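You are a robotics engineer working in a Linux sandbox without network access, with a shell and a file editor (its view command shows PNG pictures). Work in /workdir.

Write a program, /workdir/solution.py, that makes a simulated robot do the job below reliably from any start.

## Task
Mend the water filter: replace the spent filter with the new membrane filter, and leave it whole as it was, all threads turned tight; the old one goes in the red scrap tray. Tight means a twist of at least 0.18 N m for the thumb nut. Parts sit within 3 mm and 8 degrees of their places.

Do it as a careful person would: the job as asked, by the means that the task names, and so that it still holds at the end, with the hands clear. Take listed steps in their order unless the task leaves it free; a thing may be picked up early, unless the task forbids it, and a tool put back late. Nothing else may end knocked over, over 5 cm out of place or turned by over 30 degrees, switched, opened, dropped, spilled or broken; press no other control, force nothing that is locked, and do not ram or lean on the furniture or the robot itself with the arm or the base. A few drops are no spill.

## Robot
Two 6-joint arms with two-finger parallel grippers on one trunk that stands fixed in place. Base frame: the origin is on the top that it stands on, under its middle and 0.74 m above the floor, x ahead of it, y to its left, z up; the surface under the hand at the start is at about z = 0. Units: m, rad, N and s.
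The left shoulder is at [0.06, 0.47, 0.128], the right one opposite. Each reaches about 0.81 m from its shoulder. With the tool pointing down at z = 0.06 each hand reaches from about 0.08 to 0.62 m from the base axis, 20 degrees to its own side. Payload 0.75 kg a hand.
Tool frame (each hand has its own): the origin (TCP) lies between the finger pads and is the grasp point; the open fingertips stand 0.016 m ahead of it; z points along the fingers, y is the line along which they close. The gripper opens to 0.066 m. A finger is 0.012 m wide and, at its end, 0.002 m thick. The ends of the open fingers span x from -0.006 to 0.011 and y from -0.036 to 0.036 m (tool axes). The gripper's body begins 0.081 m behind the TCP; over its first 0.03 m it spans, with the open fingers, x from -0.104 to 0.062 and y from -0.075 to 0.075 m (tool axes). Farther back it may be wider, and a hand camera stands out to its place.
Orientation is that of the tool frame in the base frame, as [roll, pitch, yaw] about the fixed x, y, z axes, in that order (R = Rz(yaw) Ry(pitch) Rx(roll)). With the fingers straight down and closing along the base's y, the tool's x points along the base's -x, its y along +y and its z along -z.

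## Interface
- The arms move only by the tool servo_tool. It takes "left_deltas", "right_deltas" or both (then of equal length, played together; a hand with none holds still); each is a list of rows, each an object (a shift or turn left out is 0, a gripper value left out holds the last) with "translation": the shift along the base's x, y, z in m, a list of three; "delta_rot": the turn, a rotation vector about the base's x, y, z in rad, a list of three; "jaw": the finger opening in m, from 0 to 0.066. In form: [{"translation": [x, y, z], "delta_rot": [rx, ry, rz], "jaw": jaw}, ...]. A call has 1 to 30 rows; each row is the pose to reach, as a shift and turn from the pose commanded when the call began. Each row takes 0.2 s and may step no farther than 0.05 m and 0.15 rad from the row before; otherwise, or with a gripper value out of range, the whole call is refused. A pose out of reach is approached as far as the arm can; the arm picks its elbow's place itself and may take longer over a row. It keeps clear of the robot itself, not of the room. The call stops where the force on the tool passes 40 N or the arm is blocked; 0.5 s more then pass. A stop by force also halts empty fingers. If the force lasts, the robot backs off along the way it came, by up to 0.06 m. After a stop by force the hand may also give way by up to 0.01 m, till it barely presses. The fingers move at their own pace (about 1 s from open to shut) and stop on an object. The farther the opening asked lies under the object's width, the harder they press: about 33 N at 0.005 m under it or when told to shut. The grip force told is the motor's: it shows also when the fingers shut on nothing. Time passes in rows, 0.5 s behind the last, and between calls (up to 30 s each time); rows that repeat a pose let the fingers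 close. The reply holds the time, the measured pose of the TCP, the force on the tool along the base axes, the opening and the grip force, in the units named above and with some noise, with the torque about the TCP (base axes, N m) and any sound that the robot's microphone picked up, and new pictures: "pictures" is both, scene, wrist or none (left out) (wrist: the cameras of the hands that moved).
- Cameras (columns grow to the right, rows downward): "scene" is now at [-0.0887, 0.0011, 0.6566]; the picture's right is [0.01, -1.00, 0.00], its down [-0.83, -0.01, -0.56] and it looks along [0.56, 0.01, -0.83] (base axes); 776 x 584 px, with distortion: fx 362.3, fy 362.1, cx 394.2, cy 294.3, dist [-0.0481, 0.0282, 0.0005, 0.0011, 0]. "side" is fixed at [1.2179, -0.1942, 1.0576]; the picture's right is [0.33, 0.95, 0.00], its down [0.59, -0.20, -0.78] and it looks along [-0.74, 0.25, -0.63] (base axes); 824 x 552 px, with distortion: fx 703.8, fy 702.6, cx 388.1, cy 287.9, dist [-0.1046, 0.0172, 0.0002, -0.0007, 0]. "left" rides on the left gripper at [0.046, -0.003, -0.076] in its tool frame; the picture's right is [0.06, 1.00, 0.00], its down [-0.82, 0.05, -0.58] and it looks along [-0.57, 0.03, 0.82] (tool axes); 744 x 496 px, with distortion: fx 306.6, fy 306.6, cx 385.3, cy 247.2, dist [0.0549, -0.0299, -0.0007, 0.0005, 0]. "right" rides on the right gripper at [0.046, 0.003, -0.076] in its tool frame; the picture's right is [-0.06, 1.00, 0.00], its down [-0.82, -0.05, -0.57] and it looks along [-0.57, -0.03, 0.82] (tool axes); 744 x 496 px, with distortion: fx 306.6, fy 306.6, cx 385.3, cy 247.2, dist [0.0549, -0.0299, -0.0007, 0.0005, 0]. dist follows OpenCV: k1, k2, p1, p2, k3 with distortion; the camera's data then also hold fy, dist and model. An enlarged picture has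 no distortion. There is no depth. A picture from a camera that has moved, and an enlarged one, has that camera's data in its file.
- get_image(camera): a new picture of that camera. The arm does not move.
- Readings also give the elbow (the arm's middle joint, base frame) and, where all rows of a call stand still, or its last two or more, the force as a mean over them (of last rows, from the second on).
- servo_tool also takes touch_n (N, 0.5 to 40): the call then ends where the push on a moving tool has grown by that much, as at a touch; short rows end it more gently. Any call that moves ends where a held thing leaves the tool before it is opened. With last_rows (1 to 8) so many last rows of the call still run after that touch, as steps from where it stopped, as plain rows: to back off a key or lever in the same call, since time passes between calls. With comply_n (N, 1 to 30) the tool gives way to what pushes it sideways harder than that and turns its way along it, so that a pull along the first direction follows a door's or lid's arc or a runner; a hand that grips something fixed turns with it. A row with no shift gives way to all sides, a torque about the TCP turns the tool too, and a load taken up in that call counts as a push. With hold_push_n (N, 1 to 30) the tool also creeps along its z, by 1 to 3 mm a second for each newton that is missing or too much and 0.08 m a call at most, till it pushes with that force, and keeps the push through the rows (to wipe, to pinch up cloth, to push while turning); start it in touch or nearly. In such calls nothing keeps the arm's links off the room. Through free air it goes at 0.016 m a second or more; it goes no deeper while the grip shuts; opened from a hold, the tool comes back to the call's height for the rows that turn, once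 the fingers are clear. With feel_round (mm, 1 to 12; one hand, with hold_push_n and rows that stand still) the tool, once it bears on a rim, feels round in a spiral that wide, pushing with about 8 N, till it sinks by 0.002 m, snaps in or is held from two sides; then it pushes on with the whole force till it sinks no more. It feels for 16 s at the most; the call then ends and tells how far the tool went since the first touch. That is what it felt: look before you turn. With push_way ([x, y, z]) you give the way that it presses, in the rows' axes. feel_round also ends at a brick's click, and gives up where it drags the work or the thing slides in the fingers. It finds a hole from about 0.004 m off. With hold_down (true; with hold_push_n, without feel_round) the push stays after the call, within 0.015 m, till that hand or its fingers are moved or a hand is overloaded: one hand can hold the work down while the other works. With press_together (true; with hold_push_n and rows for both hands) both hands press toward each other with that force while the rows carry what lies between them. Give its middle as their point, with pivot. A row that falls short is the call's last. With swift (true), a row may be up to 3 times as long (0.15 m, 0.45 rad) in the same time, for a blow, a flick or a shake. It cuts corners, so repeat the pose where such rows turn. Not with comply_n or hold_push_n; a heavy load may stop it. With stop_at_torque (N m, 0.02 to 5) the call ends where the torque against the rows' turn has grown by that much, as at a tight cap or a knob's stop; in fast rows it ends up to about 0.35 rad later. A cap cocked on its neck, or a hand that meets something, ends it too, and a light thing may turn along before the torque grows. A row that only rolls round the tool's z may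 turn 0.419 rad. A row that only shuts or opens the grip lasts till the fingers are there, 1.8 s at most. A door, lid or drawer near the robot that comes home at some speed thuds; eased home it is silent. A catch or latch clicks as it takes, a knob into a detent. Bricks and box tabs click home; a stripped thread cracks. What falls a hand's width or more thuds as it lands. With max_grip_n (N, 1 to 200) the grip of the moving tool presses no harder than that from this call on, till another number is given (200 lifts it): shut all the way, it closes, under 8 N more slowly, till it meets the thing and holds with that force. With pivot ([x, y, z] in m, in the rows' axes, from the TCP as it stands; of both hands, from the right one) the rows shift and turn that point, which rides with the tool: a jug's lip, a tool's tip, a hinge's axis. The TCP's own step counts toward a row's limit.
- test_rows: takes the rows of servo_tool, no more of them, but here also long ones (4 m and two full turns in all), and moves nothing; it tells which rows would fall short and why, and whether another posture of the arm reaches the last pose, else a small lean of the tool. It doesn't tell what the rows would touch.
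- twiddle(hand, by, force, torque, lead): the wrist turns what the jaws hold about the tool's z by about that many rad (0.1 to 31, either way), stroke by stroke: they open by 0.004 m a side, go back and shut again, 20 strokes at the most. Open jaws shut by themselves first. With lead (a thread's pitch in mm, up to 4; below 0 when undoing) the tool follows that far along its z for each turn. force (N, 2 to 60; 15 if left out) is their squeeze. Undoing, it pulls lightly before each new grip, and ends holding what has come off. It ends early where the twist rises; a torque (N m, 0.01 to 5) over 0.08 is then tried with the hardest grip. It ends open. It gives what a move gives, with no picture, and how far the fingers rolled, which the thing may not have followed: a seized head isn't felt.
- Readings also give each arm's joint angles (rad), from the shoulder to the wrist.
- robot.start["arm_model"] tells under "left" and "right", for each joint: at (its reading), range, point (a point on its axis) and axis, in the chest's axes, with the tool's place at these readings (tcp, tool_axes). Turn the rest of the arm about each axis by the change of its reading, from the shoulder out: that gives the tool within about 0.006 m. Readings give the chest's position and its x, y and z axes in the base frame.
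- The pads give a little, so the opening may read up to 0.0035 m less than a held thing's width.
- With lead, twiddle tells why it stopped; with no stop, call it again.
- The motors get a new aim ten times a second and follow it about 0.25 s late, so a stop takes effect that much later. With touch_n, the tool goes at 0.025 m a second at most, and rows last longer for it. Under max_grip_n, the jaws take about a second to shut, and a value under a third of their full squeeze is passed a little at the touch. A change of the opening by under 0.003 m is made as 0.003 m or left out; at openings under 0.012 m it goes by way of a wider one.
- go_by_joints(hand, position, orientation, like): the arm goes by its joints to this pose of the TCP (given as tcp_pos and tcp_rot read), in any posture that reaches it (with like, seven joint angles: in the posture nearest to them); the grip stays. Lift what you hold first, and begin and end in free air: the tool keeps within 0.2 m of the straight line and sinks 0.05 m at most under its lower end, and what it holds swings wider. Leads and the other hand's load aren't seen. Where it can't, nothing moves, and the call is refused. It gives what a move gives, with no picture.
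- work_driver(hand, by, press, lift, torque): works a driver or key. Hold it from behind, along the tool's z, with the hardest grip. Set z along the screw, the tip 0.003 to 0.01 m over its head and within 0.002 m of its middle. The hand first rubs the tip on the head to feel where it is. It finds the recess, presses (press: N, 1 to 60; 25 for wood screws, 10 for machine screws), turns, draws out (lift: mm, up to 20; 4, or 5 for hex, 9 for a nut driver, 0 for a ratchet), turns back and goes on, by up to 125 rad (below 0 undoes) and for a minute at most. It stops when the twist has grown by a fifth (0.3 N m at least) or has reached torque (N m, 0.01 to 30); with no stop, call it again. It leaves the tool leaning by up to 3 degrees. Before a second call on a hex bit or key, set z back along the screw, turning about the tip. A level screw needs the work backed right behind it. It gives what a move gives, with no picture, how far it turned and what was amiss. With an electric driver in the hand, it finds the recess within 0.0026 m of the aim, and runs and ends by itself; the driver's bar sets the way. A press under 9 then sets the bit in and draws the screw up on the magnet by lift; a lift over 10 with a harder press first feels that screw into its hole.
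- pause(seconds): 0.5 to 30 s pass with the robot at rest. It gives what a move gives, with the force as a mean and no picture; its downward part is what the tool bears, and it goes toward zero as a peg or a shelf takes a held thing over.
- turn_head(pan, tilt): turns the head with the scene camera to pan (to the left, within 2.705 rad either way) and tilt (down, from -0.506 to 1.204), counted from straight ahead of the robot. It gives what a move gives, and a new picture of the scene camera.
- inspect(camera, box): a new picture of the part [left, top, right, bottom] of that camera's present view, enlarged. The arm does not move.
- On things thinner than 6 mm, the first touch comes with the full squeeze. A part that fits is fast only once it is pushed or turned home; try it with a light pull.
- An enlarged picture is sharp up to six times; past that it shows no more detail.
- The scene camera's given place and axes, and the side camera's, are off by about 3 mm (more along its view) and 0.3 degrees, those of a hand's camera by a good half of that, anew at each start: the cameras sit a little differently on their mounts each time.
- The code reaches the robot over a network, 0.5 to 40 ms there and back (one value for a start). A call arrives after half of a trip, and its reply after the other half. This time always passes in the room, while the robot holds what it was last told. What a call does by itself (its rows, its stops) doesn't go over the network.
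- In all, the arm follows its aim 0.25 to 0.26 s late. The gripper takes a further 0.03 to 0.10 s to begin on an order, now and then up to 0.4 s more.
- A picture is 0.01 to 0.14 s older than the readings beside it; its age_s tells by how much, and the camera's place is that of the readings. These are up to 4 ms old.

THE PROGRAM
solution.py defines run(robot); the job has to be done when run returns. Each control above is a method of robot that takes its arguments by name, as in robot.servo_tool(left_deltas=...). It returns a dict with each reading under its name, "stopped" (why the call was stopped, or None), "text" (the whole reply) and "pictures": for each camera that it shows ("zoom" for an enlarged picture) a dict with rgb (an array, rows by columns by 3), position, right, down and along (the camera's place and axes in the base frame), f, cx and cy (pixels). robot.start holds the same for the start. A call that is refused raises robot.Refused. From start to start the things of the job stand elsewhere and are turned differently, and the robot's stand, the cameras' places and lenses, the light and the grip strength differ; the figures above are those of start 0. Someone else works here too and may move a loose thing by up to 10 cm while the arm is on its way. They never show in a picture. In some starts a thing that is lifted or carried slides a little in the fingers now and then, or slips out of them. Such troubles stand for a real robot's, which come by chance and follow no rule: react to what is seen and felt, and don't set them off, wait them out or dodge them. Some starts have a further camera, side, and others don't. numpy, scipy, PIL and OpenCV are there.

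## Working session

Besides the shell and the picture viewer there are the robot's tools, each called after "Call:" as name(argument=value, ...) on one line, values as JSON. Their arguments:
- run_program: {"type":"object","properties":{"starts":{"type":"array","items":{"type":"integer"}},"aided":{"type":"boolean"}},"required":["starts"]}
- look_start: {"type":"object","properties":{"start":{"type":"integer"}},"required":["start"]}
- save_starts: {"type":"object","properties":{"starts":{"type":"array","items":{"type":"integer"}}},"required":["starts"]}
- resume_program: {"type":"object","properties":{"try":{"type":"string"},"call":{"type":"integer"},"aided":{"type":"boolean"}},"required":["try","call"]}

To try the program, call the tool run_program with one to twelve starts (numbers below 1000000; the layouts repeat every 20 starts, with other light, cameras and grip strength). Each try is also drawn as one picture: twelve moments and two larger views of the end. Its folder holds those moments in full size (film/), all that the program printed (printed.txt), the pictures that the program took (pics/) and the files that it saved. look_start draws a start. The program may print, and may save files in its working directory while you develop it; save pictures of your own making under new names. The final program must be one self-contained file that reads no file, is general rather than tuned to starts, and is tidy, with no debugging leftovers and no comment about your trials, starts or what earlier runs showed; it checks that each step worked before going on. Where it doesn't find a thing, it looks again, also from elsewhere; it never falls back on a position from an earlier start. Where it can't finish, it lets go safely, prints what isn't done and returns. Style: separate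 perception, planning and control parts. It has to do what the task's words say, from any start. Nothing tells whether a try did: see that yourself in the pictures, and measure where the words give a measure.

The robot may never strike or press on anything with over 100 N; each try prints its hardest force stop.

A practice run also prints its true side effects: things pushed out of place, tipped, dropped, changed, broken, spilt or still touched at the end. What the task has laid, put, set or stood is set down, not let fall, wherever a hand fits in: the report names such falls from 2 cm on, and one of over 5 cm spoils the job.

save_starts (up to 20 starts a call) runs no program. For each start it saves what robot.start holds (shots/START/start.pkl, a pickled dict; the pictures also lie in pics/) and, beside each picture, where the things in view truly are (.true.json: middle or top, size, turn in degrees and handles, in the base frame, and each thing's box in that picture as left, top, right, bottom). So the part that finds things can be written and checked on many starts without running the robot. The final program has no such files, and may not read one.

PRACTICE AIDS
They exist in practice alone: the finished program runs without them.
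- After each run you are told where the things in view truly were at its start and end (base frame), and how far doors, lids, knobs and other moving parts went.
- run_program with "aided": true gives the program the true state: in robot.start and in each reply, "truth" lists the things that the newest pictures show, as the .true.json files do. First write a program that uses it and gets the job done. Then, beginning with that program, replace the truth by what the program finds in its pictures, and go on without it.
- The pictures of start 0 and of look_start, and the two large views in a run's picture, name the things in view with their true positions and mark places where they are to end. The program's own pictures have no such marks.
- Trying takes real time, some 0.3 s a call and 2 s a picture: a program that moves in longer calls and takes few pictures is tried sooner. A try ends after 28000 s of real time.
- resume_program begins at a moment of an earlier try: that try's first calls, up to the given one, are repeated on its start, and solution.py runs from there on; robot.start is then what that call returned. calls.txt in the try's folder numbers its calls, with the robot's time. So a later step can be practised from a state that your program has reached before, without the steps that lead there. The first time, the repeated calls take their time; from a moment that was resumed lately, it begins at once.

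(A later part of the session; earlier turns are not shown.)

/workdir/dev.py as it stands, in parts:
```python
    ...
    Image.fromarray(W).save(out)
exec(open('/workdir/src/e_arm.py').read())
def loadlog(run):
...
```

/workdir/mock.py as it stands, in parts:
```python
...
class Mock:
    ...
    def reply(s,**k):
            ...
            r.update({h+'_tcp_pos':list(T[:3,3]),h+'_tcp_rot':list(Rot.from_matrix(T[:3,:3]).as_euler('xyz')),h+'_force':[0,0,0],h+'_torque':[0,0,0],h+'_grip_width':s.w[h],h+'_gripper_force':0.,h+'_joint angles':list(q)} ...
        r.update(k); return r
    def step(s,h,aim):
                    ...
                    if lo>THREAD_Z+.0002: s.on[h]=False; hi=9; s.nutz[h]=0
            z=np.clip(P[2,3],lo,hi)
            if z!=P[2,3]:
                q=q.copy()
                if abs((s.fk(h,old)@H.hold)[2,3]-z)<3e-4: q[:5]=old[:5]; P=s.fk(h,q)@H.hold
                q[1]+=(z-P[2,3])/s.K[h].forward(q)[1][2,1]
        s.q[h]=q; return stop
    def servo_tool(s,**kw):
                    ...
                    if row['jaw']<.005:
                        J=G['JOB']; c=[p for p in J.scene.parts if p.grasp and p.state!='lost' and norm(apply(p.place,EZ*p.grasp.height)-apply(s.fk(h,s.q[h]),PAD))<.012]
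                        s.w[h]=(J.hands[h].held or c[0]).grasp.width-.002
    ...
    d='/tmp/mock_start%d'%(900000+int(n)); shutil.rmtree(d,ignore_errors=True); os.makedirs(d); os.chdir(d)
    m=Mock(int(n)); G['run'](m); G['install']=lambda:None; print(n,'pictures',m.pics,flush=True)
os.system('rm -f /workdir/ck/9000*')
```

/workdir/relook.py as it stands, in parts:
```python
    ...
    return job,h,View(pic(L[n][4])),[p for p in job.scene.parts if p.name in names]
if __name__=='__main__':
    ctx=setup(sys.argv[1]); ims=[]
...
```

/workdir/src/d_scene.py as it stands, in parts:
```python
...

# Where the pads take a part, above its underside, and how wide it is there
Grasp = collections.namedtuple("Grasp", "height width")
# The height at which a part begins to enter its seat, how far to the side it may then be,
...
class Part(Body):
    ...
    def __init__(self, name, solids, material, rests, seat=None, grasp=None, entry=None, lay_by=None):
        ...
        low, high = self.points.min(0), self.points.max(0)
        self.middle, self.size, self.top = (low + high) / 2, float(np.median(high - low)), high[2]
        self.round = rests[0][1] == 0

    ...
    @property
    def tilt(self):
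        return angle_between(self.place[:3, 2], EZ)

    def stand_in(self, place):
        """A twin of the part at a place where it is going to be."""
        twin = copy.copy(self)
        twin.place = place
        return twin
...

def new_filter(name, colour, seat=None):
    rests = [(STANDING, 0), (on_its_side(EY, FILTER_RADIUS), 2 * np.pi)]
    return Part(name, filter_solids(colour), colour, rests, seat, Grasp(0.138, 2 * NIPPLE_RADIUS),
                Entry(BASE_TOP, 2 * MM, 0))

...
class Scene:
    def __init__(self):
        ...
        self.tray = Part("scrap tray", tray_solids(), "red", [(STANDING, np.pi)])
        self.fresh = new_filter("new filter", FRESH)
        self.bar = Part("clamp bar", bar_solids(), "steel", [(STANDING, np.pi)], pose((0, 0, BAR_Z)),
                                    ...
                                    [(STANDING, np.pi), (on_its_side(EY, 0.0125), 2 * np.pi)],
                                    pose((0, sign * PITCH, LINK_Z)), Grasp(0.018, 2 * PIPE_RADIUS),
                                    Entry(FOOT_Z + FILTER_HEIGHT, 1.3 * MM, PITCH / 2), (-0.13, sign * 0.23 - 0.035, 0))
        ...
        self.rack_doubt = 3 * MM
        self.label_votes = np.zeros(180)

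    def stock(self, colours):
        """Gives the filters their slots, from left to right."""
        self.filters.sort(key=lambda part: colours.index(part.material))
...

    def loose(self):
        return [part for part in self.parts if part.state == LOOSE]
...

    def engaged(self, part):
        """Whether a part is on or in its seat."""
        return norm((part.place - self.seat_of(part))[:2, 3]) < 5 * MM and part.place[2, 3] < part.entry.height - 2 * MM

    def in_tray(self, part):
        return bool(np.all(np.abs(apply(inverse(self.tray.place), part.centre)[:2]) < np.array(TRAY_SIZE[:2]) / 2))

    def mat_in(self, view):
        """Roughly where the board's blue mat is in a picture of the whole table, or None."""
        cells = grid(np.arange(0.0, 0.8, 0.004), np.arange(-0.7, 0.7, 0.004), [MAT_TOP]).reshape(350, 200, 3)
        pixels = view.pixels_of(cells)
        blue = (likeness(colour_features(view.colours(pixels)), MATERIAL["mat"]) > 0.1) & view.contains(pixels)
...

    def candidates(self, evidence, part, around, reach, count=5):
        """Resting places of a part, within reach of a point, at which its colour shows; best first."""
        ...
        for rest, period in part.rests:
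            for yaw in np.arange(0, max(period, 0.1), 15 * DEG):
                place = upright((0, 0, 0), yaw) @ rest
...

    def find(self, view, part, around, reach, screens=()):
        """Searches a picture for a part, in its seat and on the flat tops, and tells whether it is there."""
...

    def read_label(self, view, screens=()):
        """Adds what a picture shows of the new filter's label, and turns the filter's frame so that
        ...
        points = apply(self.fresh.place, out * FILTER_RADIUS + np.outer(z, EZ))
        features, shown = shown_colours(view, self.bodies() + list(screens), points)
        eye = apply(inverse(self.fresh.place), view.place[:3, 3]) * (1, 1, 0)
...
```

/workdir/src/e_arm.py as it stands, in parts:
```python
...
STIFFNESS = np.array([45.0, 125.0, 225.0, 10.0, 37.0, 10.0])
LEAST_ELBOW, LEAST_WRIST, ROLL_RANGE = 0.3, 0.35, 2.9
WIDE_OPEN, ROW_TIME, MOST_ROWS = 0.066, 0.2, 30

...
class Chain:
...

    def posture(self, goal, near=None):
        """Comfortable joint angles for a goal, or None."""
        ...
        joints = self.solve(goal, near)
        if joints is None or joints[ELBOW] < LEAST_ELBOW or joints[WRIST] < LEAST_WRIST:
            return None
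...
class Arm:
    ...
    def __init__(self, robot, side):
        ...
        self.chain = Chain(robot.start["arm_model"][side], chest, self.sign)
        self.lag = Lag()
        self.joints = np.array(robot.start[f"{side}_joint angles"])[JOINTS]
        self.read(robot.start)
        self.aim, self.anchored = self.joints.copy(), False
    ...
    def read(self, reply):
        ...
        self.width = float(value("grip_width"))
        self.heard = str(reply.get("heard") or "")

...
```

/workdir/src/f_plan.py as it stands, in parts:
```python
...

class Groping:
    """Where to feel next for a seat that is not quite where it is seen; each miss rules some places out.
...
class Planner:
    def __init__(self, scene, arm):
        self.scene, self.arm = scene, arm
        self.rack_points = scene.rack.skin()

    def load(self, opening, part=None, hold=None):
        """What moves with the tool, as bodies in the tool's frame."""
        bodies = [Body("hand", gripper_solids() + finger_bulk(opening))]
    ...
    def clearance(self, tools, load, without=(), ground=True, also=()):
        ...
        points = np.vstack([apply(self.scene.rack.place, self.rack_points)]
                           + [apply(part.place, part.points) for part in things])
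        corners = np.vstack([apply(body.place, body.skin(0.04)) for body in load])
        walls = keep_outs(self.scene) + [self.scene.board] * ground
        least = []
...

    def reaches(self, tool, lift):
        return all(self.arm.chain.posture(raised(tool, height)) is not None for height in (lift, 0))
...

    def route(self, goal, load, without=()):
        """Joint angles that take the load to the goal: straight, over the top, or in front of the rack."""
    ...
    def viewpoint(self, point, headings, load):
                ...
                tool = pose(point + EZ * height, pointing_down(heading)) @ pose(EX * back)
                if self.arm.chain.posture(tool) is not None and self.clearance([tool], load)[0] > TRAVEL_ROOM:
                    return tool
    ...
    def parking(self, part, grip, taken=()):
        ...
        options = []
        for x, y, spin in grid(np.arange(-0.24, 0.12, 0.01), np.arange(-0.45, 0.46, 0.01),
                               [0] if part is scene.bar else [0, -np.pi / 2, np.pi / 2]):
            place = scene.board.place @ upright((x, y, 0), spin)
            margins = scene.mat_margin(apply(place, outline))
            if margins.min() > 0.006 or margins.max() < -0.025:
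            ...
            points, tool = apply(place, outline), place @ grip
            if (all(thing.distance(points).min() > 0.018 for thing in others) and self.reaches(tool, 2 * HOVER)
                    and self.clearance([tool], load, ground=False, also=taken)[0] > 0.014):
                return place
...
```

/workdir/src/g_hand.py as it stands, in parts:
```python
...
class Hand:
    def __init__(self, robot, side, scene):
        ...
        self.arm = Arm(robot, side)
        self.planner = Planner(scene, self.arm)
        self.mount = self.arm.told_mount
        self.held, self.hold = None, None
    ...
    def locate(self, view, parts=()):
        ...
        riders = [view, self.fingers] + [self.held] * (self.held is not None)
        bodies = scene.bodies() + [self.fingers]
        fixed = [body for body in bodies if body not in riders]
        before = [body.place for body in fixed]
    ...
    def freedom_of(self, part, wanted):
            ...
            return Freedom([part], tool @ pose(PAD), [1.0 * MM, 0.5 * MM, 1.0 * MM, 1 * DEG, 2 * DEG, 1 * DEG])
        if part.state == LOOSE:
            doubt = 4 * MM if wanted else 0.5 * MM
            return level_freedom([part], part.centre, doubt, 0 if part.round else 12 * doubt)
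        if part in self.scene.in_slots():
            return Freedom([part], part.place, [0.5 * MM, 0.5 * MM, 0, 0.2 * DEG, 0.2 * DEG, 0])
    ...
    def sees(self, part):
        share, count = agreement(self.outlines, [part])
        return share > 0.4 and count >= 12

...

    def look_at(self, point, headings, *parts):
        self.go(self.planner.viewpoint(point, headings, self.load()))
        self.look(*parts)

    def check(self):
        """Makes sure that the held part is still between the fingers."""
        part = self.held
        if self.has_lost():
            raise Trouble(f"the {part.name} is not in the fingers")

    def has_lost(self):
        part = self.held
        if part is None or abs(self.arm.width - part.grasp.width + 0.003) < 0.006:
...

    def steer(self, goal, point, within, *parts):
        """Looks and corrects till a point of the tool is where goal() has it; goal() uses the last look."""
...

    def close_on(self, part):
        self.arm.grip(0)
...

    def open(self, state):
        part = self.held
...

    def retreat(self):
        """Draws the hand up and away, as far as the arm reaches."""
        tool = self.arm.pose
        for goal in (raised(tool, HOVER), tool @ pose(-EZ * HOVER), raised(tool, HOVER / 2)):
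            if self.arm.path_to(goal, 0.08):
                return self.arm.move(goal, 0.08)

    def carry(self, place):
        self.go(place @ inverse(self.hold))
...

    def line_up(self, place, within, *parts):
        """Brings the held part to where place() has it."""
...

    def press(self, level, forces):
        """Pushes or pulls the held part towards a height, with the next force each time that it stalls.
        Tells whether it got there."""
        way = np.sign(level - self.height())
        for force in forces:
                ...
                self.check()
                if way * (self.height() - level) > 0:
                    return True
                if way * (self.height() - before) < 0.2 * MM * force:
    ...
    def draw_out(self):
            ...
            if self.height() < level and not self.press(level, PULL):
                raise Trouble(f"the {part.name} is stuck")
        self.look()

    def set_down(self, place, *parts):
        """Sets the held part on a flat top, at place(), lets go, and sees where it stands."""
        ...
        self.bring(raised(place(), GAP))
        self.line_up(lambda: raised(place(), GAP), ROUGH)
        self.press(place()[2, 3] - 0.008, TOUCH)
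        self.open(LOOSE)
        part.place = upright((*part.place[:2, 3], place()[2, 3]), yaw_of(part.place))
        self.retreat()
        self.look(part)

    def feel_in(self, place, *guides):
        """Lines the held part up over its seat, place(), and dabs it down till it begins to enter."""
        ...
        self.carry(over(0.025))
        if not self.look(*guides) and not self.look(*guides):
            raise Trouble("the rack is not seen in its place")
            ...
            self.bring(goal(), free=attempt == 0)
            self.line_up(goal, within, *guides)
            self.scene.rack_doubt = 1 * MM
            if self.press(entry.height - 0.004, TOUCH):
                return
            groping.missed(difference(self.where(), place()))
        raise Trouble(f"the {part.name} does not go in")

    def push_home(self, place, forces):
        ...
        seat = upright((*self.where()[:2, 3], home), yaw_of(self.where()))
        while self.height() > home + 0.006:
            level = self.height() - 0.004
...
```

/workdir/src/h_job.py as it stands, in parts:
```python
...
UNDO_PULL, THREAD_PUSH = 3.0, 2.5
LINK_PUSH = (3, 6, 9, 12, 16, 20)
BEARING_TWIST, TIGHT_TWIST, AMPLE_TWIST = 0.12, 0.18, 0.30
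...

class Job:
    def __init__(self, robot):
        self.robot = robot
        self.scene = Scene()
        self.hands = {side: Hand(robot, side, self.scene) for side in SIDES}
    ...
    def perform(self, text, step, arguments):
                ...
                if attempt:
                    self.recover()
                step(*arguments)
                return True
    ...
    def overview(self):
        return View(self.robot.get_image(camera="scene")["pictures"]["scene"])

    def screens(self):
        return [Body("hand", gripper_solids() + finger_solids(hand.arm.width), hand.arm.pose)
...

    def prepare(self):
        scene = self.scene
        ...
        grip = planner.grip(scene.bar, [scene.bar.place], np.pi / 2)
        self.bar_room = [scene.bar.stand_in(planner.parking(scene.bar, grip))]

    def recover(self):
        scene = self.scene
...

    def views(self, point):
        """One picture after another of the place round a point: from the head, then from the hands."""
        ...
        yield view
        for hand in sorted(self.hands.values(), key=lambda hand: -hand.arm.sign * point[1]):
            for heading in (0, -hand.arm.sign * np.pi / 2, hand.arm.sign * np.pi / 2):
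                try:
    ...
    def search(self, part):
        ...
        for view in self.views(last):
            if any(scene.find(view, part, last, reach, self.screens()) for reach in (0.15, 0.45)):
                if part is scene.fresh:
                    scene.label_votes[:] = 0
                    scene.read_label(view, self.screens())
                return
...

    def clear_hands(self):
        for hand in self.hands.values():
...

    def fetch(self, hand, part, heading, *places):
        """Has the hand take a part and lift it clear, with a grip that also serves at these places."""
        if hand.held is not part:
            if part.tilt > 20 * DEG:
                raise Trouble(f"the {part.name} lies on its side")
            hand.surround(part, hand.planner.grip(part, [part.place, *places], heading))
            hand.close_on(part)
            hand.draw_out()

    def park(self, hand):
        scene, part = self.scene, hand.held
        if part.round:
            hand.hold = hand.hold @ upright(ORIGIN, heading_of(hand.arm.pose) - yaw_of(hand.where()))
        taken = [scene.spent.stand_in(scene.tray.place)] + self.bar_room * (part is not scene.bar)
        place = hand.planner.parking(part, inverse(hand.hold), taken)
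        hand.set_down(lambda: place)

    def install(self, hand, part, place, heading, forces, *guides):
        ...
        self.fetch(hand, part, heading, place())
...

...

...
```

```bash
cd /workdir; rm -rf src_v2; cp -r src src_v2; cat > /tmp/ed1.py <<'EOF'
import re
def sub(f,a,b,n=1):
    s=open(f).read(); assert s.count(a)>=1,(f,a); assert n!=1 or s.count(a)==1,(f,a,s.count(a)); open(f,'w').write(s.replace(a,b))
def between(f,a,b,new):
    s=open(f).read(); i=s.index(a); j=s.index(b,i) if b else len(s); open(f,'w').write(s[:i]+new+s[j:])
EOF
cat > /tmp/e1.py <<'EOF'
exec(open('/tmp/ed1.py').read())
D='src/d_scene.py'
sub(D,'''# Where the pads take a part, above its underside, and how wide it is there
Grasp = collections.namedtuple("Grasp", "height width")''','''# Where a part is pinched, above its underside, and how wide it is there; how much deeper the middle
# of the pads goes; and whether it is a level pipe there, which can also be taken from the side
Grasp = collections.namedtuple("Grasp", "height width depth pipe", defaults=(0.0, False))''')
sub(D,'''        self.middle, self.size, self.top = (low + high) / 2, float(np.median(high - low)), high[2]
''','''        self.middle, self.size = (low + high) / 2, float(np.median(high - low))
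''')
sub(D,'''    def tilt(self):
        return angle_between(self.place[:3, 2], EZ)
''','''    def tilt(self):
        return angle_between(self.place[:3, 2], EZ)

    @property
    def stands(self):
        return self.tilt < 20 * DEG
''')
sub(D,'''def new_filter(name, colour, seat=None):''','''def new_filter(name, colour, seat=None, lay_by=(0.09, 0.15, 0)):''')
sub(D,'''                Entry(BASE_TOP, 2 * MM, 0))''','''                Entry(BASE_TOP, 2 * MM, 0), lay_by)''')
sub(D,'''new_filter("new filter", FRESH)''','''new_filter("new filter", FRESH, lay_by=(0.07, -0.29, 0))''')
sub(D,'''Grasp(0.018, 2 * PIPE_RADIUS),''','''Grasp(PIPE_Z, 2 * PIPE_RADIUS, 0.0076, True),''')
sub(D,'''        self.label_votes = np.zeros(180)

''','''        self.label_votes = np.zeros(180)
        self.arms = []

''')
sub(D,'''    def loose(self):''','''    def screens(self, without=None):
        """The hands, which hide what is behind them."""
        return [Body("hand", gripper_solids() + finger_solids(arm.width), arm.pose)
                for arm in self.arms if arm is not without]

    def loose(self):''')
between(D,'    def engaged(self','    def in_tray','''    def engaged(self, part):
        """Whether a part is on or in its seat, with all its openings."""
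        highest = part.place[2, 3] + abs(part.place[2, 1]) * part.entry.span
        return norm((part.place - self.seat_of(part))[:2, 3]) < 5 * MM and highest < part.entry.height - 2 * MM

    def has_room(self, part):
        """Whether a loose part is clear of the other things; the board's ring and the tray are hollow."""
        others = self.bodies([part, self.board, self.tray] + [self.spent] * (part is self.tray))
        return all(body.distance(apply(part.place, part.points)).min() > -4 * MM for body in others)

''')
sub(D,'''    def candidates(self, evidence, part, around, reach, count=5):''','''    def candidates(self, evidence, part, around, reach, count):''')
sub(D,'''np.arange(0, max(period, 0.1), 15 * DEG):''','''np.arange(-period / 2, period / 2 + 0.01, 15 * DEG):''')
between(D,'    def find(self','    def read_label','''    def find(self, view, part):
        """Searches a picture for a part: in its seat, near its last place and all over the table.
        Tells whether it is there."""
        bodies = self.bodies([part]) + self.screens() + [part]
        evidence = Evidence(view, bodies[:-1], part.material)
        trials = [(place, LOOSE) for around, reach in ((part.centre, 0.15), (self.board.place[:3, 3], 0.45))
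                  for place in self.candidates(evidence, part, around, reach, 4)]
        if part.seat is not None and not any(other.seat is part.seat for other in self.assembly()[1:]):
            trials.append((self.seat_of(part), FITTED))
        best = (0.0, part.place, part.state)
        for part.place, state in trials:
            scale = view.focal[0] / norm(part.centre - view.place[:3, 3])
            for doubt in (0.012, 0.006):
                freedom = level_freedom([part], part.centre, doubt, 12 * doubt)
                if state == FITTED:
                    freedom = Freedom([part], part.place, [0.5 * MM, 0.5 * MM, doubt / 2, 0, 0, 0])
                sweep(view, bodies, freedom, min(2.5 * doubt * scale, 50), [part])
            share, count = agreement(fit([(view, bodies)], [freedom], (6, 3), [part]), [part])
            if share > 0.45 and count >= 10 and (state == FITTED or self.has_room(part)):
                best = max(best, (share * count ** 0.3, part.place, state), key=lambda trial: trial[0])
        score, part.place, part.state = best
        return score > 0

''')
sub(D,'def read_label(self, view, screens=()):','def read_label(self, view):')
sub(D,'self.bodies() + list(screens), points)','self.bodies() + self.screens(), points)')

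E='src/e_arm.py'
sub(E,'''LEAST_ELBOW, LEAST_WRIST, ROLL_RANGE = 0.3, 0.35, 2.9
''','''# The elbow's bend: the least on any move, on the planned way, and at a planned grip
LEAST_BEND, FAIR_BEND, EASY_BEND = 0.25, 0.45, 0.65
LEAST_WRIST, ROLL_RANGE = 0.35, 2.9
''')
sub(E,'def posture(self, goal, near=None):','def posture(self, goal, near=None, bend=LEAST_BEND):')
sub(E,'joints[ELBOW] < LEAST_ELBOW','joints[ELBOW] < bend')
sub(E,'''        self.lag = Lag()
        self.joints''','''        self.lag = Lag()
        self.heard = ""
        self.joints''')
sub(E,'self.heard = str(reply.get("heard") or "")','self.heard += str(reply.get("heard") or "")')
sub(E,'tries=5','tries=8')

F='src/f_plan.py'
sub(F,'''class Groping:''','''def drawn_back(tool, distance):
    """The tool, shifted upwards in the plane of its fingers."""
    closing = tool[:3, 1]
    return shifted(tool, distance * unit(EZ - closing * closing[2]))


class Groping:''')
sub(F,'''        self.rack_points = scene.rack.skin()
''','''        self.rack_points = scene.rack.skin()
        self.gripper = Body("gripper", gripper_solids())
        self.gripper_points = self.gripper.skin(0.02)
''')
sub(F,'''                           + [apply(part.place, part.points) for part in things])
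''','''                           + [apply(part.place, part.points) for part in things]
                           + [apply(arm.pose, self.gripper_points) for arm in self.scene.arms if arm is not self.arm])
''')
between(F,'    def reaches(self','    def route(self','''    def reaches(self, tool, lift=0.0, bend=FAIR_BEND):
        return all(self.arm.chain.posture(raised(tool, height), bend=bend) is not None for height in {lift, 0.0})

    def inwards(self, tool):
        return unit((self.arm.chain.points[BASE] - tool[:3, 3]) * (1, 1, 0))

    def within_reach(self, tool):
        """The pose, drawn towards the shoulder as far as is needed to reach it."""
        nearer = (shifted(tool, self.inwards(tool) * distance) for distance in np.arange(0, 0.12, 0.015))
        return next(filter(self.reaches, nearer), tool)

    def way_out(self, loaded):
        """A pose above the present one, or None. Where the reach ends, a loaded hand stops short and an empty one leans."""
        tool = self.arm.pose
        if loaded:
            options = [raised(tool, HOVER * share) for share in (1.0, 0.6, 0.3)]
        else:
            axis = np.cross(EZ, self.inwards(tool))
            options = [nudged(drawn_back(tool, HOVER), np.r_[0, 0, 0, axis * lean * DEG]) for lean in range(0, 30, 4)]
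        return next(filter(self.reaches, options), None)

    def grip(self, part, places, heading, awkward=False):
        """The tool's pose in the part's frame that serves at all these places, or None. It leans as little
        as it can, and at the last place its camera looks as nearly along the heading as it can."""
        ways = np.arange(0, 360, 15) if part.round else (90, 270)
        leans = np.arange(-60, 65, 5) if awkward else np.arange(-35, 40, 5)
        sways = np.arange(-60, 70, 10) if awkward and part.grasp.pipe else [0]
        options = []
        for way, lean, sway in grid(ways, leans, sways) * DEG:
            rotation = turn(EY * sway) @ pointing_down(way) @ turn(-EY * lean)
            grip = pose(EZ * part.grasp.height, rotation) @ pose(EZ * (-2 * MM if sway else part.grasp.depth) - PAD)
            askew = abs(np.arcsin((places[0] @ grip)[2, 1]))
            astray = abs(wrapped(heading_of(places[-1] @ grip) - heading))
            options.append((abs(lean) + 0.05 * (lean < 0) + 2 * askew + 0.2 * astray, grip))
        options.sort(key=lambda option: option[0])
        load = self.load(part.grasp.width + FINGER_ROOM)
        for bend, (_, grip) in itertools.product((EASY_BEND, FAIR_BEND), options):
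            tools = [place @ grip for place in places]
            if all(self.reaches(tool, lift_of(part), bend) for tool in tools) and self.roomy(tools, load, part):
                return grip
        return None

    def roomy(self, tools, load, part):
        """Whether the gripper's body has room at these poses, the fingers just above them, and their tips over the table."""
        tips = np.vstack([solid.corners for solid in load[0].solids])
        return (all(self.scene.board.distance(apply(tool, tips)).min() > -3 * MM for tool in tools)
                and self.clearance(tools, [self.gripper]).min() > 0.008
                and self.clearance([drawn_back(tool, 0.008) for tool in tools], load, [part], False).min() > 0.002)

''')
sub(F,'if self.arm.chain.posture(tool) is not None and self.clearance([tool], load)[0] > TRAVEL_ROOM:','if self.reaches(tool) and self.clearance([tool], load)[0] > TRAVEL_ROOM:')
sub(F,'''        for x, y, spin in grid(np.arange(-0.24, 0.12, 0.01), np.arange(-0.45, 0.46, 0.01),
                               [0] if part is scene.bar else [0, -np.pi / 2, np.pi / 2]):
            place = scene.board.place @ upright((x, y, 0), spin)
''','''        for x, y, spin in grid(np.arange(-0.24, 0.12, 0.01), np.arange(-0.45, 0.46, 0.01),
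                               [0] if part is scene.bar else [0, -np.pi / 2, np.pi / 2, np.pi]):
            place = scene.board.place @ upright((x, y, 0), spin - heading_of(grip) * part.round)
''')
sub(F,'''            if (all(thing.distance(points).min() > 0.018 for thing in others) and self.reaches(tool, 2 * HOVER)
''','''            if (all(thing.distance(points).min() > 0.018 for thing in others) and self.reaches(tool, 2 * HOVER, EASY_BEND)
''')

G='src/g_hand.py'
sub(G,'''        self.planner = Planner(scene, self.arm)
''','''        scene.arms.append(self.arm)
        self.planner = Planner(scene, self.arm)
''')
sub(G,'''        bodies = scene.bodies() + [self.fingers]
''','''        bodies = scene.bodies() + scene.screens(self.arm) + [self.fingers]
''')
sub(G,'''        if part.state == LOOSE:
            doubt = 4 * MM if wanted else 0.5 * MM
            return level_freedom([part], part.centre, doubt, 0 if part.round else 12 * doubt)
''','''        if part.state == HELD:
            return Freedom([part], part.place, [1.5 * MM, 0.3 * MM, 0.3 * MM, 0.1 * DEG, 0.3 * DEG, 0.3 * DEG])
        if part.state == LOOSE:
            doubt = 4 * MM if wanted else 0.5 * MM
            return level_freedom([part], part.centre, doubt, 0 if part.round and part.stands else 12 * doubt)
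''')
sub(G,'return share > 0.4 and count >= 12','return share > 0.35 and count >= 12')
between(G,'    def look_at(self','    def check(self','''    def look_at(self, point, headings, *parts):
        viewpoint = self.planner.viewpoint(point, headings, self.load())
        if norm(difference(viewpoint, self.arm.pose) * np.repeat([1, 0.1], 3)) > 0.012:
            self.go(viewpoint)
        return self.look(*parts)

    @property
    def snapped(self):
        """Whether the part that the hand last lifted has since been heard to snap home."""
        return "snap" in self.arm.heard

''')
between(G,'    def steer(self','    def close_on','''    def steer(self, goal, point, within, look):
        """Looks and corrects till a point of the tool is where goal() has it; goal() uses the last look()."""
        for _ in range(4):
            look()
            miss = np.abs(self.arm.miss(goal(), point, within)[0]).max()
            if miss > 8:
                self.arm.move(goal())
            else:
                self.arm.settle(goal(), point, within)
                self.check()
                if miss < 5:
                    return

    def surround(self, part, grip):
        """Brings the open fingers down on both sides of a part."""
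        if grip is None:
            raise Trouble(f"the {self.side} hand has no grip on the {part.name}")
        goal = lambda height: drawn_back(part.place @ grip, height)
        above = 0.011 + np.max((apply(part.place, part.points) - apply(goal(0), PAD)) @ (goal(1) - goal(0))[:3, 3])
        self.go(goal(max(HOVER, above)), part.grasp.width + FINGER_ROOM)
        self.look(part)
        self.confirm(part)
        self.arm.move(goal(above), 0.08)
        self.steer(lambda: goal(above), PAD, ROUGH, lambda: self.look(part))
        self.confirm(part)
        self.arm.move(goal(0))
        self.arm.settle(goal(0), PAD, FINE)

''')
between(G,'    def retreat(self','    def carry','''    def retreat(self):
        goal = self.planner.way_out(self.held is not None)
        if goal is not None:
            self.arm.move(goal, 0.08)

''')
between(G,'    def line_up(self','    def press','''    def line_up(self, place, within, look):
        """Brings the held part to where place() has it."""
        self.steer(lambda: place() @ inverse(self.hold), self.hold[:3, 3], within, look)

''')
sub(G,'''        Tells whether it got there."""
        way''','''        Tells whether it got there or snapped home."""
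        way''')
sub(G,'''                if way * (self.height() - level) > 0:
''','''                if way * (self.height() - level) > 0 or (way < 0 and self.snapped):
''')
sub(G,'''                raise Trouble(f"the {part.name} is stuck")
        self.look()
''','''                raise Trouble(f"the {part.name} is stuck")
        self.arm.heard = ""
        self.look()
''')
sub(G,'self.line_up(lambda: raised(place(), GAP), ROUGH)','self.line_up(lambda: raised(place(), GAP), ROUGH, self.look)')
sub(G,'''        self.open(LOOSE)
        part.place = upright((*part.place[:2, 3], place()[2, 3]), yaw_of(part.place))
        self.retreat()
        self.look(part)
''','''        self.leave(place()[2, 3], LOOSE)

    def leave(self, height, state):
        """Lets go of a part that stands at this height, draws back and looks at it."""
        part = self.held
        self.open(state)
        part.place = upright((*part.place[:2, 3], height), yaw_of(part.place))
        self.retreat()
        self.look(part)
''')
sub(G,'def feel_in(self, place, *guides):','def feel_in(self, place, look):')
sub(G,'if not self.look(*guides) and not self.look(*guides):','if not look() and not look():')
sub(G,'self.line_up(goal, within, *guides)','self.line_up(goal, within, look)')
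sub(G,'''            if self.press(entry.height - 0.004, TOUCH):
                return
            groping.missed(difference(self.where(), place()))
''','''            sank = self.press(entry.height - 0.004, TOUCH)
            tried = difference(self.where(), place())
            if sank:
                self.look()
                if self.scene.engaged(part):
                    return
            groping.missed(tried)
''')
sub(G,'while self.height() > home + 0.006:','while self.height() > home + 0.006 and not self.snapped:')

H='src/h_job.py'
between(H,'LINK_PUSH =','\n\n\nclass Job','''LINK_PUSH = (4, 6, 8, 10, 12, 14, 17, 20, 24)
BEARING_TWIST, ENOUGH_TWIST, AMPLE_TWIST = 0.12, 0.24, 0.32
ATTEMPTS = 6''')
sub(H,'''                    self.recover()
''','''                    self.recover(empty_handed=attempt % 2 == 0)
''')
between(H,'    def screens(self','    def prepare','')
sub(H,'''        self.bar_room = [scene''','''        if grip is None:
            raise Trouble("the clamp bar is out of reach")
        self.bar_room = [scene''')
between(H,'    def recover(self','    def views','''    def recover(self, empty_handed):
        """Gets the hands free and finds everything anew; what they hold may be put down, to be taken afresh."""
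        scene = self.scene
        for hand in self.hands.values():
            hand.back_off()
        self.clear_hands()
        if not scene.survey(self.overview()):
            raise Trouble("the rack is not seen")
        for part in scene.parts:
            if part.state == LOST:
                self.search(part)
        for hand in self.hands.values():
            if hand.held and empty_handed:
                self.park(hand)

''')
sub(H,'''        for hand in sorted(self.hands.values(), key=lambda hand: -hand.arm.sign * point[1]):
''','''        for hand in self.hands_near(point):
''')
sub(H,'if any(scene.find(view, part, last, reach, self.screens()) for reach in (0.15, 0.45)):','if scene.find(view, part):')
sub(H,'scene.read_label(view, self.screens())','scene.read_label(view)')
sub(H,'''    def clear_hands(self):''','''    def hands_near(self, point):
        return sorted(self.hands.values(), key=lambda hand: -hand.arm.sign * point[1])

    def clear_hands(self):''')
between(H,'    def fetch(self','    # ---- The thumb nuts','''    def fetch(self, hand, part, heading, *places):
        """Has the hand take a part and lift it clear, with a grip that also serves at these places."""
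        if hand.held is not part:
            grip = lambda: hand.planner.grip(part, [part.place, *places], heading)
            if part.state == LOOSE and (not part.stands or grip() is None):
                self.move_aside(part)
            self.use(hand.side).take(part, grip())

    def move_aside(self, part):
        """Takes a part that is awkwardly placed with any hand and grip, and stands it where it is handy."""
        for hand in self.hands_near(part.centre):
            grip = hand.planner.grip(part, [part.place], 0.0, awkward=True)
            if grip is not None and hand.held is None:
                self.use(hand.side).take(part, grip)
                return self.park(hand)
        raise Trouble(f"neither hand has a grip on the {part.name}")

    def park(self, hand):
        scene, part = self.scene, hand.held
        taken = [scene.spent.stand_in(scene.tray.place)] + self.bar_room * (part is not scene.bar)
        place = hand.planner.parking(part, inverse(hand.hold), taken)
        hand.set_down(lambda: place)

    def insert(self, hand, part, place, heading, forces, look):
        """Takes a part to its seat, place(), which look() helps to find, and presses it home."""
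        if part.state == FITTED:
            hand.surround(part, hand.planner.grip(part, [part.place], heading))
            hand.close_on(part)
        else:
            self.fetch(hand, part, heading, place())
            hand.feel_in(place, look)
        hand.push_home(place(), forces)

    def release(self, hand, height):
        """Lets go of a part in its seat, and sees that it sits there."""
        part = hand.held
        hand.leave(height, FITTED)
        hand.confirm(part)

''')
sub(H,'''        hand.arm.wind(winding)
        hand.steer(goal, EZ * PAD[2], tolerance(1.0, 1.5, 1.5, 20), nut)''','''        hand.arm.wind(winding, dwell=2)
        hand.steer(goal, EZ * PAD[2], tolerance(1.0, 1.5, 1.5, 20), lambda: hand.look(nut))''')
sub(H,'''            hand.arm.move(self.over_stud(side, STUD_TOP + 0.025))
''','''            hand.arm.move(self.over_stud(side, STUD_TOP + 0.025))
''')
sub(H,'''            self.install(hand, nut, lambda: self.on_stud(side, THREAD_Z), 0.0, TOUCH)
''','''            self.insert(hand, nut, lambda: self.on_stud(side, THREAD_Z), 0.0, TOUCH, hand.look)
            self.release(hand, THREAD_Z)
''')
between(H,'    def tighten(self','    def screw_nut','''    def tighten(self, hand):
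        """Twists the held nut harder and harder, till the twist is ample. Tells the greatest twist that
        it bore for two steps running."""
        arm, twist, borne = hand.arm, 0.0, 0.0
        for winding in arm.winding + np.arange(1, 17) * 0.03:
            arm.wind(winding, dwell=2)
            hand.check()
            twist, borne = arm.twist(), max(borne, min(twist, arm.twist()))
            if borne > AMPLE_TWIST:
                break
        return borne

''')
sub(H,'if twist > TIGHT_TWIST:','if twist > ENOUGH_TWIST:')
sub(H,'if self.scene.read_label(hand.view, [hand.fingers]) < 3 * DEG:','if self.scene.read_label(hand.view) < 3 * DEG:')
between(H,'    def fit_filter(self','    def give_up','''    def fit_filter(self):
        hand, fresh = self.use("right"), self.scene.fresh
        if fresh.state == LOOSE:
            if not fresh.stands:
                self.move_aside(fresh)
            self.study_label(self.use("right"))
        self.insert(hand, fresh, lambda: self.scene.seat_of(fresh), 0.0, NUDGE, hand.look)
        self.release(hand, FOOT_Z)

    def watch_bar(self):
        """The bar hides the rack from the hand that holds it, so the other hand sights it against the stud."""
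        holder, watcher = self.hands["right"], self.hands["left"]
        rack, bar = self.scene.rack.place, self.scene.bar
        holder.look()
        seen = watcher.look_at(apply(rack, (0, STUD_Y + 0.07, STUD_TOP)), [yaw_of(rack) - np.pi / 2], bar)
        if seen and watcher.sees(bar):
            holder.hold = inverse(holder.arm.pose) @ bar.place
        return seen

    def fit_bar(self):
        hand, studs = self.use("right"), self.scene.studs
        place = lambda: across(studs["left"].place[:3, 3], studs["right"].place[:3, 3], BAR_Z)
        self.insert(hand, self.scene.bar, place, np.pi / 2, NUDGE, self.watch_bar)
        self.release(hand, BAR_Z)

    def fit_link(self, side):
        hand, link, filters = self.use(side), self.scene.links[side], self.scene.in_slots()
        pair = filters[:2] if side == "left" else filters[2:]
        place = lambda: across(*(apply(part.place, EZ * FILTER_HEIGHT) for part in pair), LINK_Z)
        if link.state != FITTED or not hand.snapped:
            self.insert(hand, link, place, -hand.arm.sign * np.pi / 2, LINK_PUSH, lambda: hand.look(*pair))
            if not hand.snapped and hand.press(hand.height() + 0.004, PULL[:1]):
                raise Trouble(f"the {link.name} is not fast")
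            self.release(hand, LINK_Z)

''')
sub(G,'''    def open(self, state):''','''    def take(self, part, grip):
        self.surround(part, grip)
        self.close_on(part)
        self.draw_out()

    def open(self, state):''')
Z='src/z_dev.py'
sub(Z,"T('   find',r,a[3],a[1].state","T('   find',r,a[1].state")
sub(Z,"isinstance(v,(float,bool,np.ndarray))}","isinstance(v,(float,bool,str,np.ndarray))}")
EOF
python3 /tmp/e1.py && ./build.sh dev && export OMP_NUM_THREADS=1 && sed -i 's/norm(apply(p.place,EZ\*p.grasp.height)-apply(s.fk(h,s.q\[h\]),PAD))<.012/norm(apply(p.place,EZ*p.grasp.height)-apply(s.fk(h,s.q[h]),PAD))<.014/' mock.py && (python3 mock.py 0 1 2 & python3 mock.py 5 6 7; wait)
```

```text
The right thumb nut is tight: 0.42 N m.
The left thumb nut is tight: 0.42 N m.
While trying to push the left pipe link on: the left pipe link is not fast.
While trying to push the left pipe link on: the left pipe link is not fast.
While trying to push the left pipe link on: the left pipe link is not fast.
While trying to push the left pipe link on: the left pipe link is not fast.
While trying to push the left pipe link on: the left pipe link is not fast.
While trying to push the left pipe link on: the left pipe link is not fast.
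FAILED 13 push the left pipe link on
calls 776 clock 1034.5000000000543 real 22
5 pictures 148
The right thumb nut is tight: 0.42 N m.
The left thumb nut is tight: 0.42 N m.
While trying to push the left pipe link on: the left pipe link is not fast.
While trying to push the left pipe link on: the left pipe link is not fast.
While trying to push the left pipe link on: the left pipe link is not fast.
While trying to push the left pipe link on: the left pipe link is not fast.
While trying to push the left pipe link on: the left pipe link is not fast.
While trying to push the left pipe link on: the left pipe link is not fast.
FAILED 13 push the left pipe link on
calls 779 clock 1042.2000000000555 real 22
0 pictures 148
The right thumb nut is tight: 0.42 N m.
The left thumb nut is tight: 0.42 N m.
While trying to push the left pipe link on: the left pipe link is not fast.
While trying to push the left pipe link on: the left pipe link is not fast.
While trying to push the left pipe link on: the left pipe link is not fast.
While trying to push the left pipe link on: the left pipe link is not fast.
While trying to push the left pipe link on: the left pipe link is not fast.
While trying to push the left pipe link on: the left pipe link is not fast.
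FAILED 13 push the left pipe link on
calls 775 clock 1038.400000000055 real 22
1 pictures 148
The right thumb nut is tight: 0.42 N m.
The left thumb nut is tight: 0.42 N m.
While trying to push the left pipe link on: the left pipe link is not fast.
While trying to push the left pipe link on: the left pipe link is not fast.
While trying to push the left pipe link on: the left pipe link is not fast.
While trying to push the left pipe link on: the left pipe link is not fast.
While trying to push the left pipe link on: the left pipe link is not fast.
While trying to push the left pipe link on: the left pipe link is not fast.
FAILED 13 push the left pipe link on
calls 781 clock 1040.0000000000548 real 23
6 pictures 148
The right thumb nut is tight: 0.42 N m.
The left thumb nut is tight: 0.42 N m.
While trying to push the left pipe link on: the left pipe link is not fast.
While trying to push the left pipe link on: the left pipe link is not fast.
While trying to push the left pipe link on: the left pipe link is not fast.
While trying to push the left pipe link on: the left pipe link is not fast.
While trying to push the left pipe link on: the left pipe link is not fast.
While trying to push the left pipe link on: the left pipe link is not fast.
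FAILED 13 push the left pipe link on
calls 786 clock 1039.3000000000548 real 24
2 pictures 148
The right thumb nut is tight: 0.42 N m.
The left thumb nut is tight: 0.42 N m.
While trying to push the left pipe link on: the left pipe link is not fast.
While trying to push the left pipe link on: the left pipe link is not fast.
While trying to push the left pipe link on: the left pipe link is not fast.
While trying to push the left pipe link on: the left pipe link is not fast.
While trying to push the left pipe link on: the left pipe link is not fast.
While trying to push the left pipe link on: the left pipe link is not fast.
FAILED 13 push the left pipe link on
calls 784 clock 1038.9000000000547 real 24
7 pictures 148
```

```bash
cd /workdir; export OMP_NUM_THREADS=1; python3 - <<'EOF'
s=open('mock.py').read()
s=s.replace("            z=np.clip(P[2,3],lo,hi)\n","            z=np.clip(P[2,3],lo,hi)\n            if part.grasp.pipe and near and P[2,3]<lo-.01 and not H.snapped: s.snd='snap'\n")
s=s.replace("        r.update(k); return r","        r['heard']=getattr(s,'snd',None); s.snd=None\n        r.update(k); return r")
s=s.replace("s.q[h]=q; return stop","s.q[h]=q; s.minel=min(getattr(s,'minel',9),q[2]); return stop")
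s=s.replace("print(n,'pictures',m.pics,flush=True)","print(n,'pictures',m.pics,'min elbow %.2f'%m.minel,'leans',[l.split()[-1] for l in open('trace.txt') if ' go ' in l and int(l.split()[-1])>3],flush=True)")
open('mock.py','w').write(s)
EOF
(python3 mock.py 0 1 2 3 4 5 6 7 8 9 > /tmp/m1.txt 2>&1 & python3 mock.py 10 11 12 13 14 15 16 17 18 19 > /tmp/m2.txt 2>&1; wait); cat /tmp/m1.txt /tmp/m2.txt | grep -v "is tight" | grep -v '^calls' | tr -d "',"; grep calls /tmp/m1.txt | head -2
```

```text
0 pictures 138 min elbow 0.67 leans [10 10 15 15 10 10]
1 pictures 138 min elbow 0.58 leans [10 10]
2 pictures 138 min elbow 0.69 leans [10 10 20 20 10 10]
3 pictures 138 min elbow 0.63 leans [10 10 15 15 10 10]
4 pictures 138 min elbow 0.52 leans [10 10 30 30 10 10]
5 pictures 138 min elbow 0.68 leans [10 10 15 15 10 10]
6 pictures 138 min elbow 0.65 leans [10 10 15 15 10 10]
7 pictures 138 min elbow 0.67 leans [10 10 15 15 10 10]
8 pictures 138 min elbow 0.72 leans [10 10 20 20 10 10]
9 pictures 138 min elbow 0.70 leans [10 10 15 15 10 10]
10 pictures 138 min elbow 0.72 leans [10 10 20 20 10 10]
11 pictures 138 min elbow 0.58 leans [10 10]
12 pictures 138 min elbow 0.67 leans [10 10 15 15 10 10]
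13 pictures 138 min elbow 0.62 leans [10 10]
14 pictures 138 min elbow 0.73 leans [10 10 20 20 10 10]
15 pictures 138 min elbow 0.71 leans [10 10 15 15 10 10]
16 pictures 138 min elbow 0.58 leans [10 10 20 20 10 10]
17 pictures 138 min elbow 0.69 leans [10 10 15 15 10 10]
18 pictures 138 min elbow 0.58 leans [5 5 20 20 5 5]
19 pictures 138 min elbow 0.71 leans [10 10 20 20 10 10]
calls 667 clock 889.7000000000369 real 19
calls 662 clock 885.2000000000362 real 19
```

```bash
cd /workdir; export OMP_NUM_THREADS=1; cat > /tmp/e2.py <<'EOF'
exec(open('/tmp/ed1.py').read())
F='src/f_plan.py'
sub(F,'''            options.append((abs(lean) + 0.05 * (lean < 0) + 2 * askew + 0.2 * astray, grip))
        options.sort(key=lambda option: option[0])
''','''            cost = abs(lean) + 0.05 * (lean < 0) + 2 * askew + 0.2 * astray
            options += [(cost, EASY_BEND, grip), (cost + 0.2, FAIR_BEND, grip)]
''')
sub(F,'for bend, (_, grip) in itertools.product((EASY_BEND, FAIR_BEND), options):','for _, bend, grip in sorted(options, key=lambda option: option[0]):')
EOF
python3 /tmp/e2.py; cat > t40.py <<'EOF'
import sys,time
exec(open('/workdir/relook.py').read().split("if __name__")[0])
rng=np.random.default_rng(1)
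for st in sys.argv[1:]:
    run='009_start'+st; L,K,F=setup(run); out=[]; t0=time.time(); cnt=0
    for step in (1,7,9,16):
        f=f'/workdir/ck/{st}_009_{step}.ck'
        if not os.path.exists(f): continue
        ck=pickle.load(open(f,'rb'))
        n=ck['n']-1 if step>1 else min(k for k in L if k>0 and L[k][2]=='get_image' and L[k][3]['camera']=='scene')
        job=Job(F); 
        names=[p.name for p in job.scene.parts if p.state!=LOST or True]
        for name in names:
            job=Job(F); restore(job,ck['state']); S=job.scene
            if step==1:
                for h in job.hands.values(): h.arm.joints=np.array(F.start[h.side+'_joint angles'])[JOINTS]
            p=[p for p in S.parts if p.name==name][0]
            if 'stud' in name or (p.state==FITTED and (step==1 or p in S.filters or (step==16 and p is S.fresh))) or p.state==LOST: continue
            if step in (9,16) and p.state==LOOSE: continue
            view=View(pic(L[n][4],'scene')); true=p.place.copy(); was=p.state
            p.state=LOST; S.register(view)
            p.place=S.board.place if step==1 else shifted(true,np.r_[rng.normal(size=2)*0.04,0])
            ok=S.find(view,p); cnt+=1
            e=norm((p.place-true)[:3,3])*1e3
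            if not ok or e>6 or p.state!=was or not p.stands: out.append(f'{step}:{name}:{ok}:{p.state}:{e:.0f}mm:tilt{p.tilt/DEG:.0f}')
    print(st,cnt,'%.1fs each'%((time.time()-t0)/cnt),out,flush=True)
EOF
(python3 t40.py 20 21 22 23 24 25 > /tmp/a1.txt 2>&1 & python3 t40.py 26 27 28 31 36 37 > /tmp/a2.txt 2>&1; wait); cat /tmp/a1.txt /tmp/a2.txt
```

```text
20 10 3.3s each ['7:left pipe link:False:lost:30mm:tilt0']
21 17 3.4s each []
22 10 3.3s each ['1:new filter:True:loose:230mm:tilt0', '7:new filter:False:lost:43mm:tilt0', '7:left pipe link:True:loose:661mm:tilt0', '7:right pipe link:True:loose:6mm:tilt0']
23 17 3.4s each ['7:left pipe link:False:lost:37mm:tilt0']
24 17 3.3s each ['7:left pipe link:True:fitted:290mm:tilt0', '7:right pipe link:True:loose:188mm:tilt0']
25 12 3.1s each ['7:left pipe link:True:loose:652mm:tilt0']
26 10 3.3s each ['7:left pipe link:True:fitted:286mm:tilt0']
27 10 3.4s each ['7:left pipe link:False:lost:12mm:tilt0']
28 17 3.4s each []
31 17 3.5s each ['7:left pipe link:False:lost:37mm:tilt0', '16:left thumb nut:True:loose:266mm:tilt90']
36 17 3.4s each ['7:spent filter:True:loose:101mm:tilt90', '7:left pipe link:True:loose:280mm:tilt0']
37 10 3.2s each ['7:left pipe link:False:lost:35mm:tilt0']
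```

```bash
cd /workdir; export OMP_NUM_THREADS=1; cat > t41.py <<'EOF'
import sys,time
exec(open('/workdir/relook.py').read().split("if __name__")[0])
rng=np.random.default_rng(1)
rows=[]
def trial_stats(S,view,part,true):
    bodies = S.bodies([part]) + S.screens() + [part]
    evidence = Evidence(view, bodies[:-1], part.material)
    trials = [(place, LOOSE) for around, reach in ((part.centre, 0.15), (S.board.place[:3, 3], 0.45)) for place in S.candidates(evidence, part, around, reach, 4)]
    if part.seat is not None and not any(other.seat is part.seat for other in S.assembly()[1:]): trials.append((S.seat_of(part), FITTED))
    pts,nrm=part.core()
    for part.place,state in trials:
        scale = view.focal[0] / norm(part.centre - view.place[:3, 3])
        for doubt in (0.012, 0.006):
            freedom = level_freedom([part], part.centre, doubt, 12 * doubt)
            if state == FITTED: freedom = Freedom([part], part.place, [0.5 * MM, 0.5 * MM, doubt / 2, 0, 0, 0])
            sweep(view, bodies, freedom, min(2.5 * doubt * scale, 50), [part])
        share, count = agreement(fit([(view, bodies)], [freedom], (6, 3), [part]), [part])
        if share>0.45 and count>=10 and (state==FITTED or S.has_room(part)):
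            ev=evidence.score(apply(part.place,pts)[None],nrm@part.place[:3,:3].T,part.size)[0]
            rows.append((part.name.split()[-1],bool(norm((part.place-true)[:3,3])<0.008 and part.stands),state,share,count,float(ev)))
for st in sys.argv[2:]:
    run='009_start'+st; L,K,F=setup(run)
    for step in (3,5,7,9,16):
        f=f'/workdir/ck/{st}_009_{step}.ck'
        if not os.path.exists(f): continue
        ck=pickle.load(open(f,'rb')); n=ck['n']-1
        for name in [p.name for p in Job(F).scene.parts]:
            job=Job(F); restore(job,ck['state']); S=job.scene
            p=[p for p in S.parts if p.name==name][0]
            if 'stud' in name or (p.state==FITTED and (step<9 or p in S.filters)) or p.state==LOST or (st=='22' and p is S.fresh): continue
            if step in (9,16) and p.state==LOOSE or (step in(3,5) and (p is S.tray or p is S.fresh)) or (step==9 and p is S.fresh): continue
            view=View(pic(L[n][4],'scene')); true=p.place.copy(); p.state=LOST; S.register(view)
            p.place=shifted(true,np.r_[rng.normal(size=2)*0.04,0]); trial_stats(S,view,p,true)
pickle.dump(rows,open(sys.argv[1],'wb'))
EOF
(python3 t41.py /tmp/r1.pkl 20 21 22 23 24 25 & python3 t41.py /tmp/r2.pkl 26 27 28 31 36 37; wait); python3 - <<'EOF'
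import pickle,numpy as np
R=pickle.load(open('/tmp/r1.pkl','rb'))+pickle.load(open('/tmp/r2.pkl','rb'))
for k in sorted({(r[0],r[2],r[1]) for r in R}):
    a=np.array([r[3:] for r in R if (r[0],r[2],r[1])==k]); q=np.percentile(a,[0,10,50,90,100],axis=0).T
    print(k,len(a),'share',q[0].round(2),'n',q[1].round(),'ev',q[2].round(2))
EOF
```

```text
('bar', 'fitted', False) 1 share [0.47 0.47 0.47 0.47 0.47] n [55. 55. 55. 55. 55.] ev [-0.33 -0.33 -0.33 -0.33 -0.33]
('bar', 'fitted', True) 13 share [0.73 0.83 0.89 0.94 0.96] n [ 44.  46.  77. 107. 109.] ev [0.02 0.05 0.14 0.2  0.23]
('bar', 'loose', False) 21 share [0.46 0.48 0.57 0.73 0.74] n [ 15.  22.  43. 118. 144.] ev [0.07 0.08 0.16 0.4  0.41]
('bar', 'loose', True) 30 share [0.93 0.94 0.99 1.   1.  ] n [143. 150. 175. 189. 194.] ev [0.47 0.5  0.54 0.59 0.59]
('filter', 'fitted', True) 4 share [0.74 0.79 0.93 0.94 0.94] n [12. 12. 14. 16. 17.] ev [0.3  0.32 0.39 0.42 0.43]
('filter', 'loose', False) 27 share [0.45 0.48 0.57 0.84 1.  ] n [10. 11. 19. 26. 31.] ev [0.16 0.3  0.39 0.5  0.64]
('filter', 'loose', True) 46 share [0.59 0.73 0.79 1.   1.  ] n [17. 22. 30. 42. 48.] ev [0.33 0.38 0.44 0.62 0.65]
('link', 'fitted', False) 11 share [0.46 0.48 0.56 0.63 0.64] n [11. 11. 14. 18. 18.] ev [-0.36 -0.36 -0.3  -0.23 -0.1 ]
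('link', 'fitted', True) 12 share [0.68 0.82 0.97 1.   1.  ] n [22. 25. 34. 37. 44.] ev [-0.37 -0.28 -0.21 -0.1  -0.06]
('link', 'loose', False) 102 share [0.45 0.46 0.52 0.64 0.83] n [10. 13. 22. 30. 36.] ev [-0.3   0.3   0.51  0.58  0.63]
('link', 'loose', True) 74 share [0.77 0.98 1.   1.   1.  ] n [27. 33. 35. 38. 42.] ev [0.59 0.6  0.64 0.67 0.69]
('nut', 'fitted', True) 12 share [0.83 1.   1.   1.   1.  ] n [15. 19. 22. 25. 25.] ev [0.16 0.18 0.28 0.4  0.45]
('nut', 'loose', False) 161 share [0.53 0.69 0.88 1.   1.  ] n [10. 10. 12. 17. 18.] ev [0.09 0.58 0.74 0.82 0.86]
('nut', 'loose', True) 47 share [0.75 1.   1.   1.   1.  ] n [12. 16. 20. 22. 23.] ev [0.4  0.46 0.51 0.64 0.73]
('tray', 'loose', True) 23 share [0.72 0.76 0.84 0.96 0.98] n [35. 46. 54. 61. 66.] ev [0.62 0.62 0.64 0.66 0.66]
```

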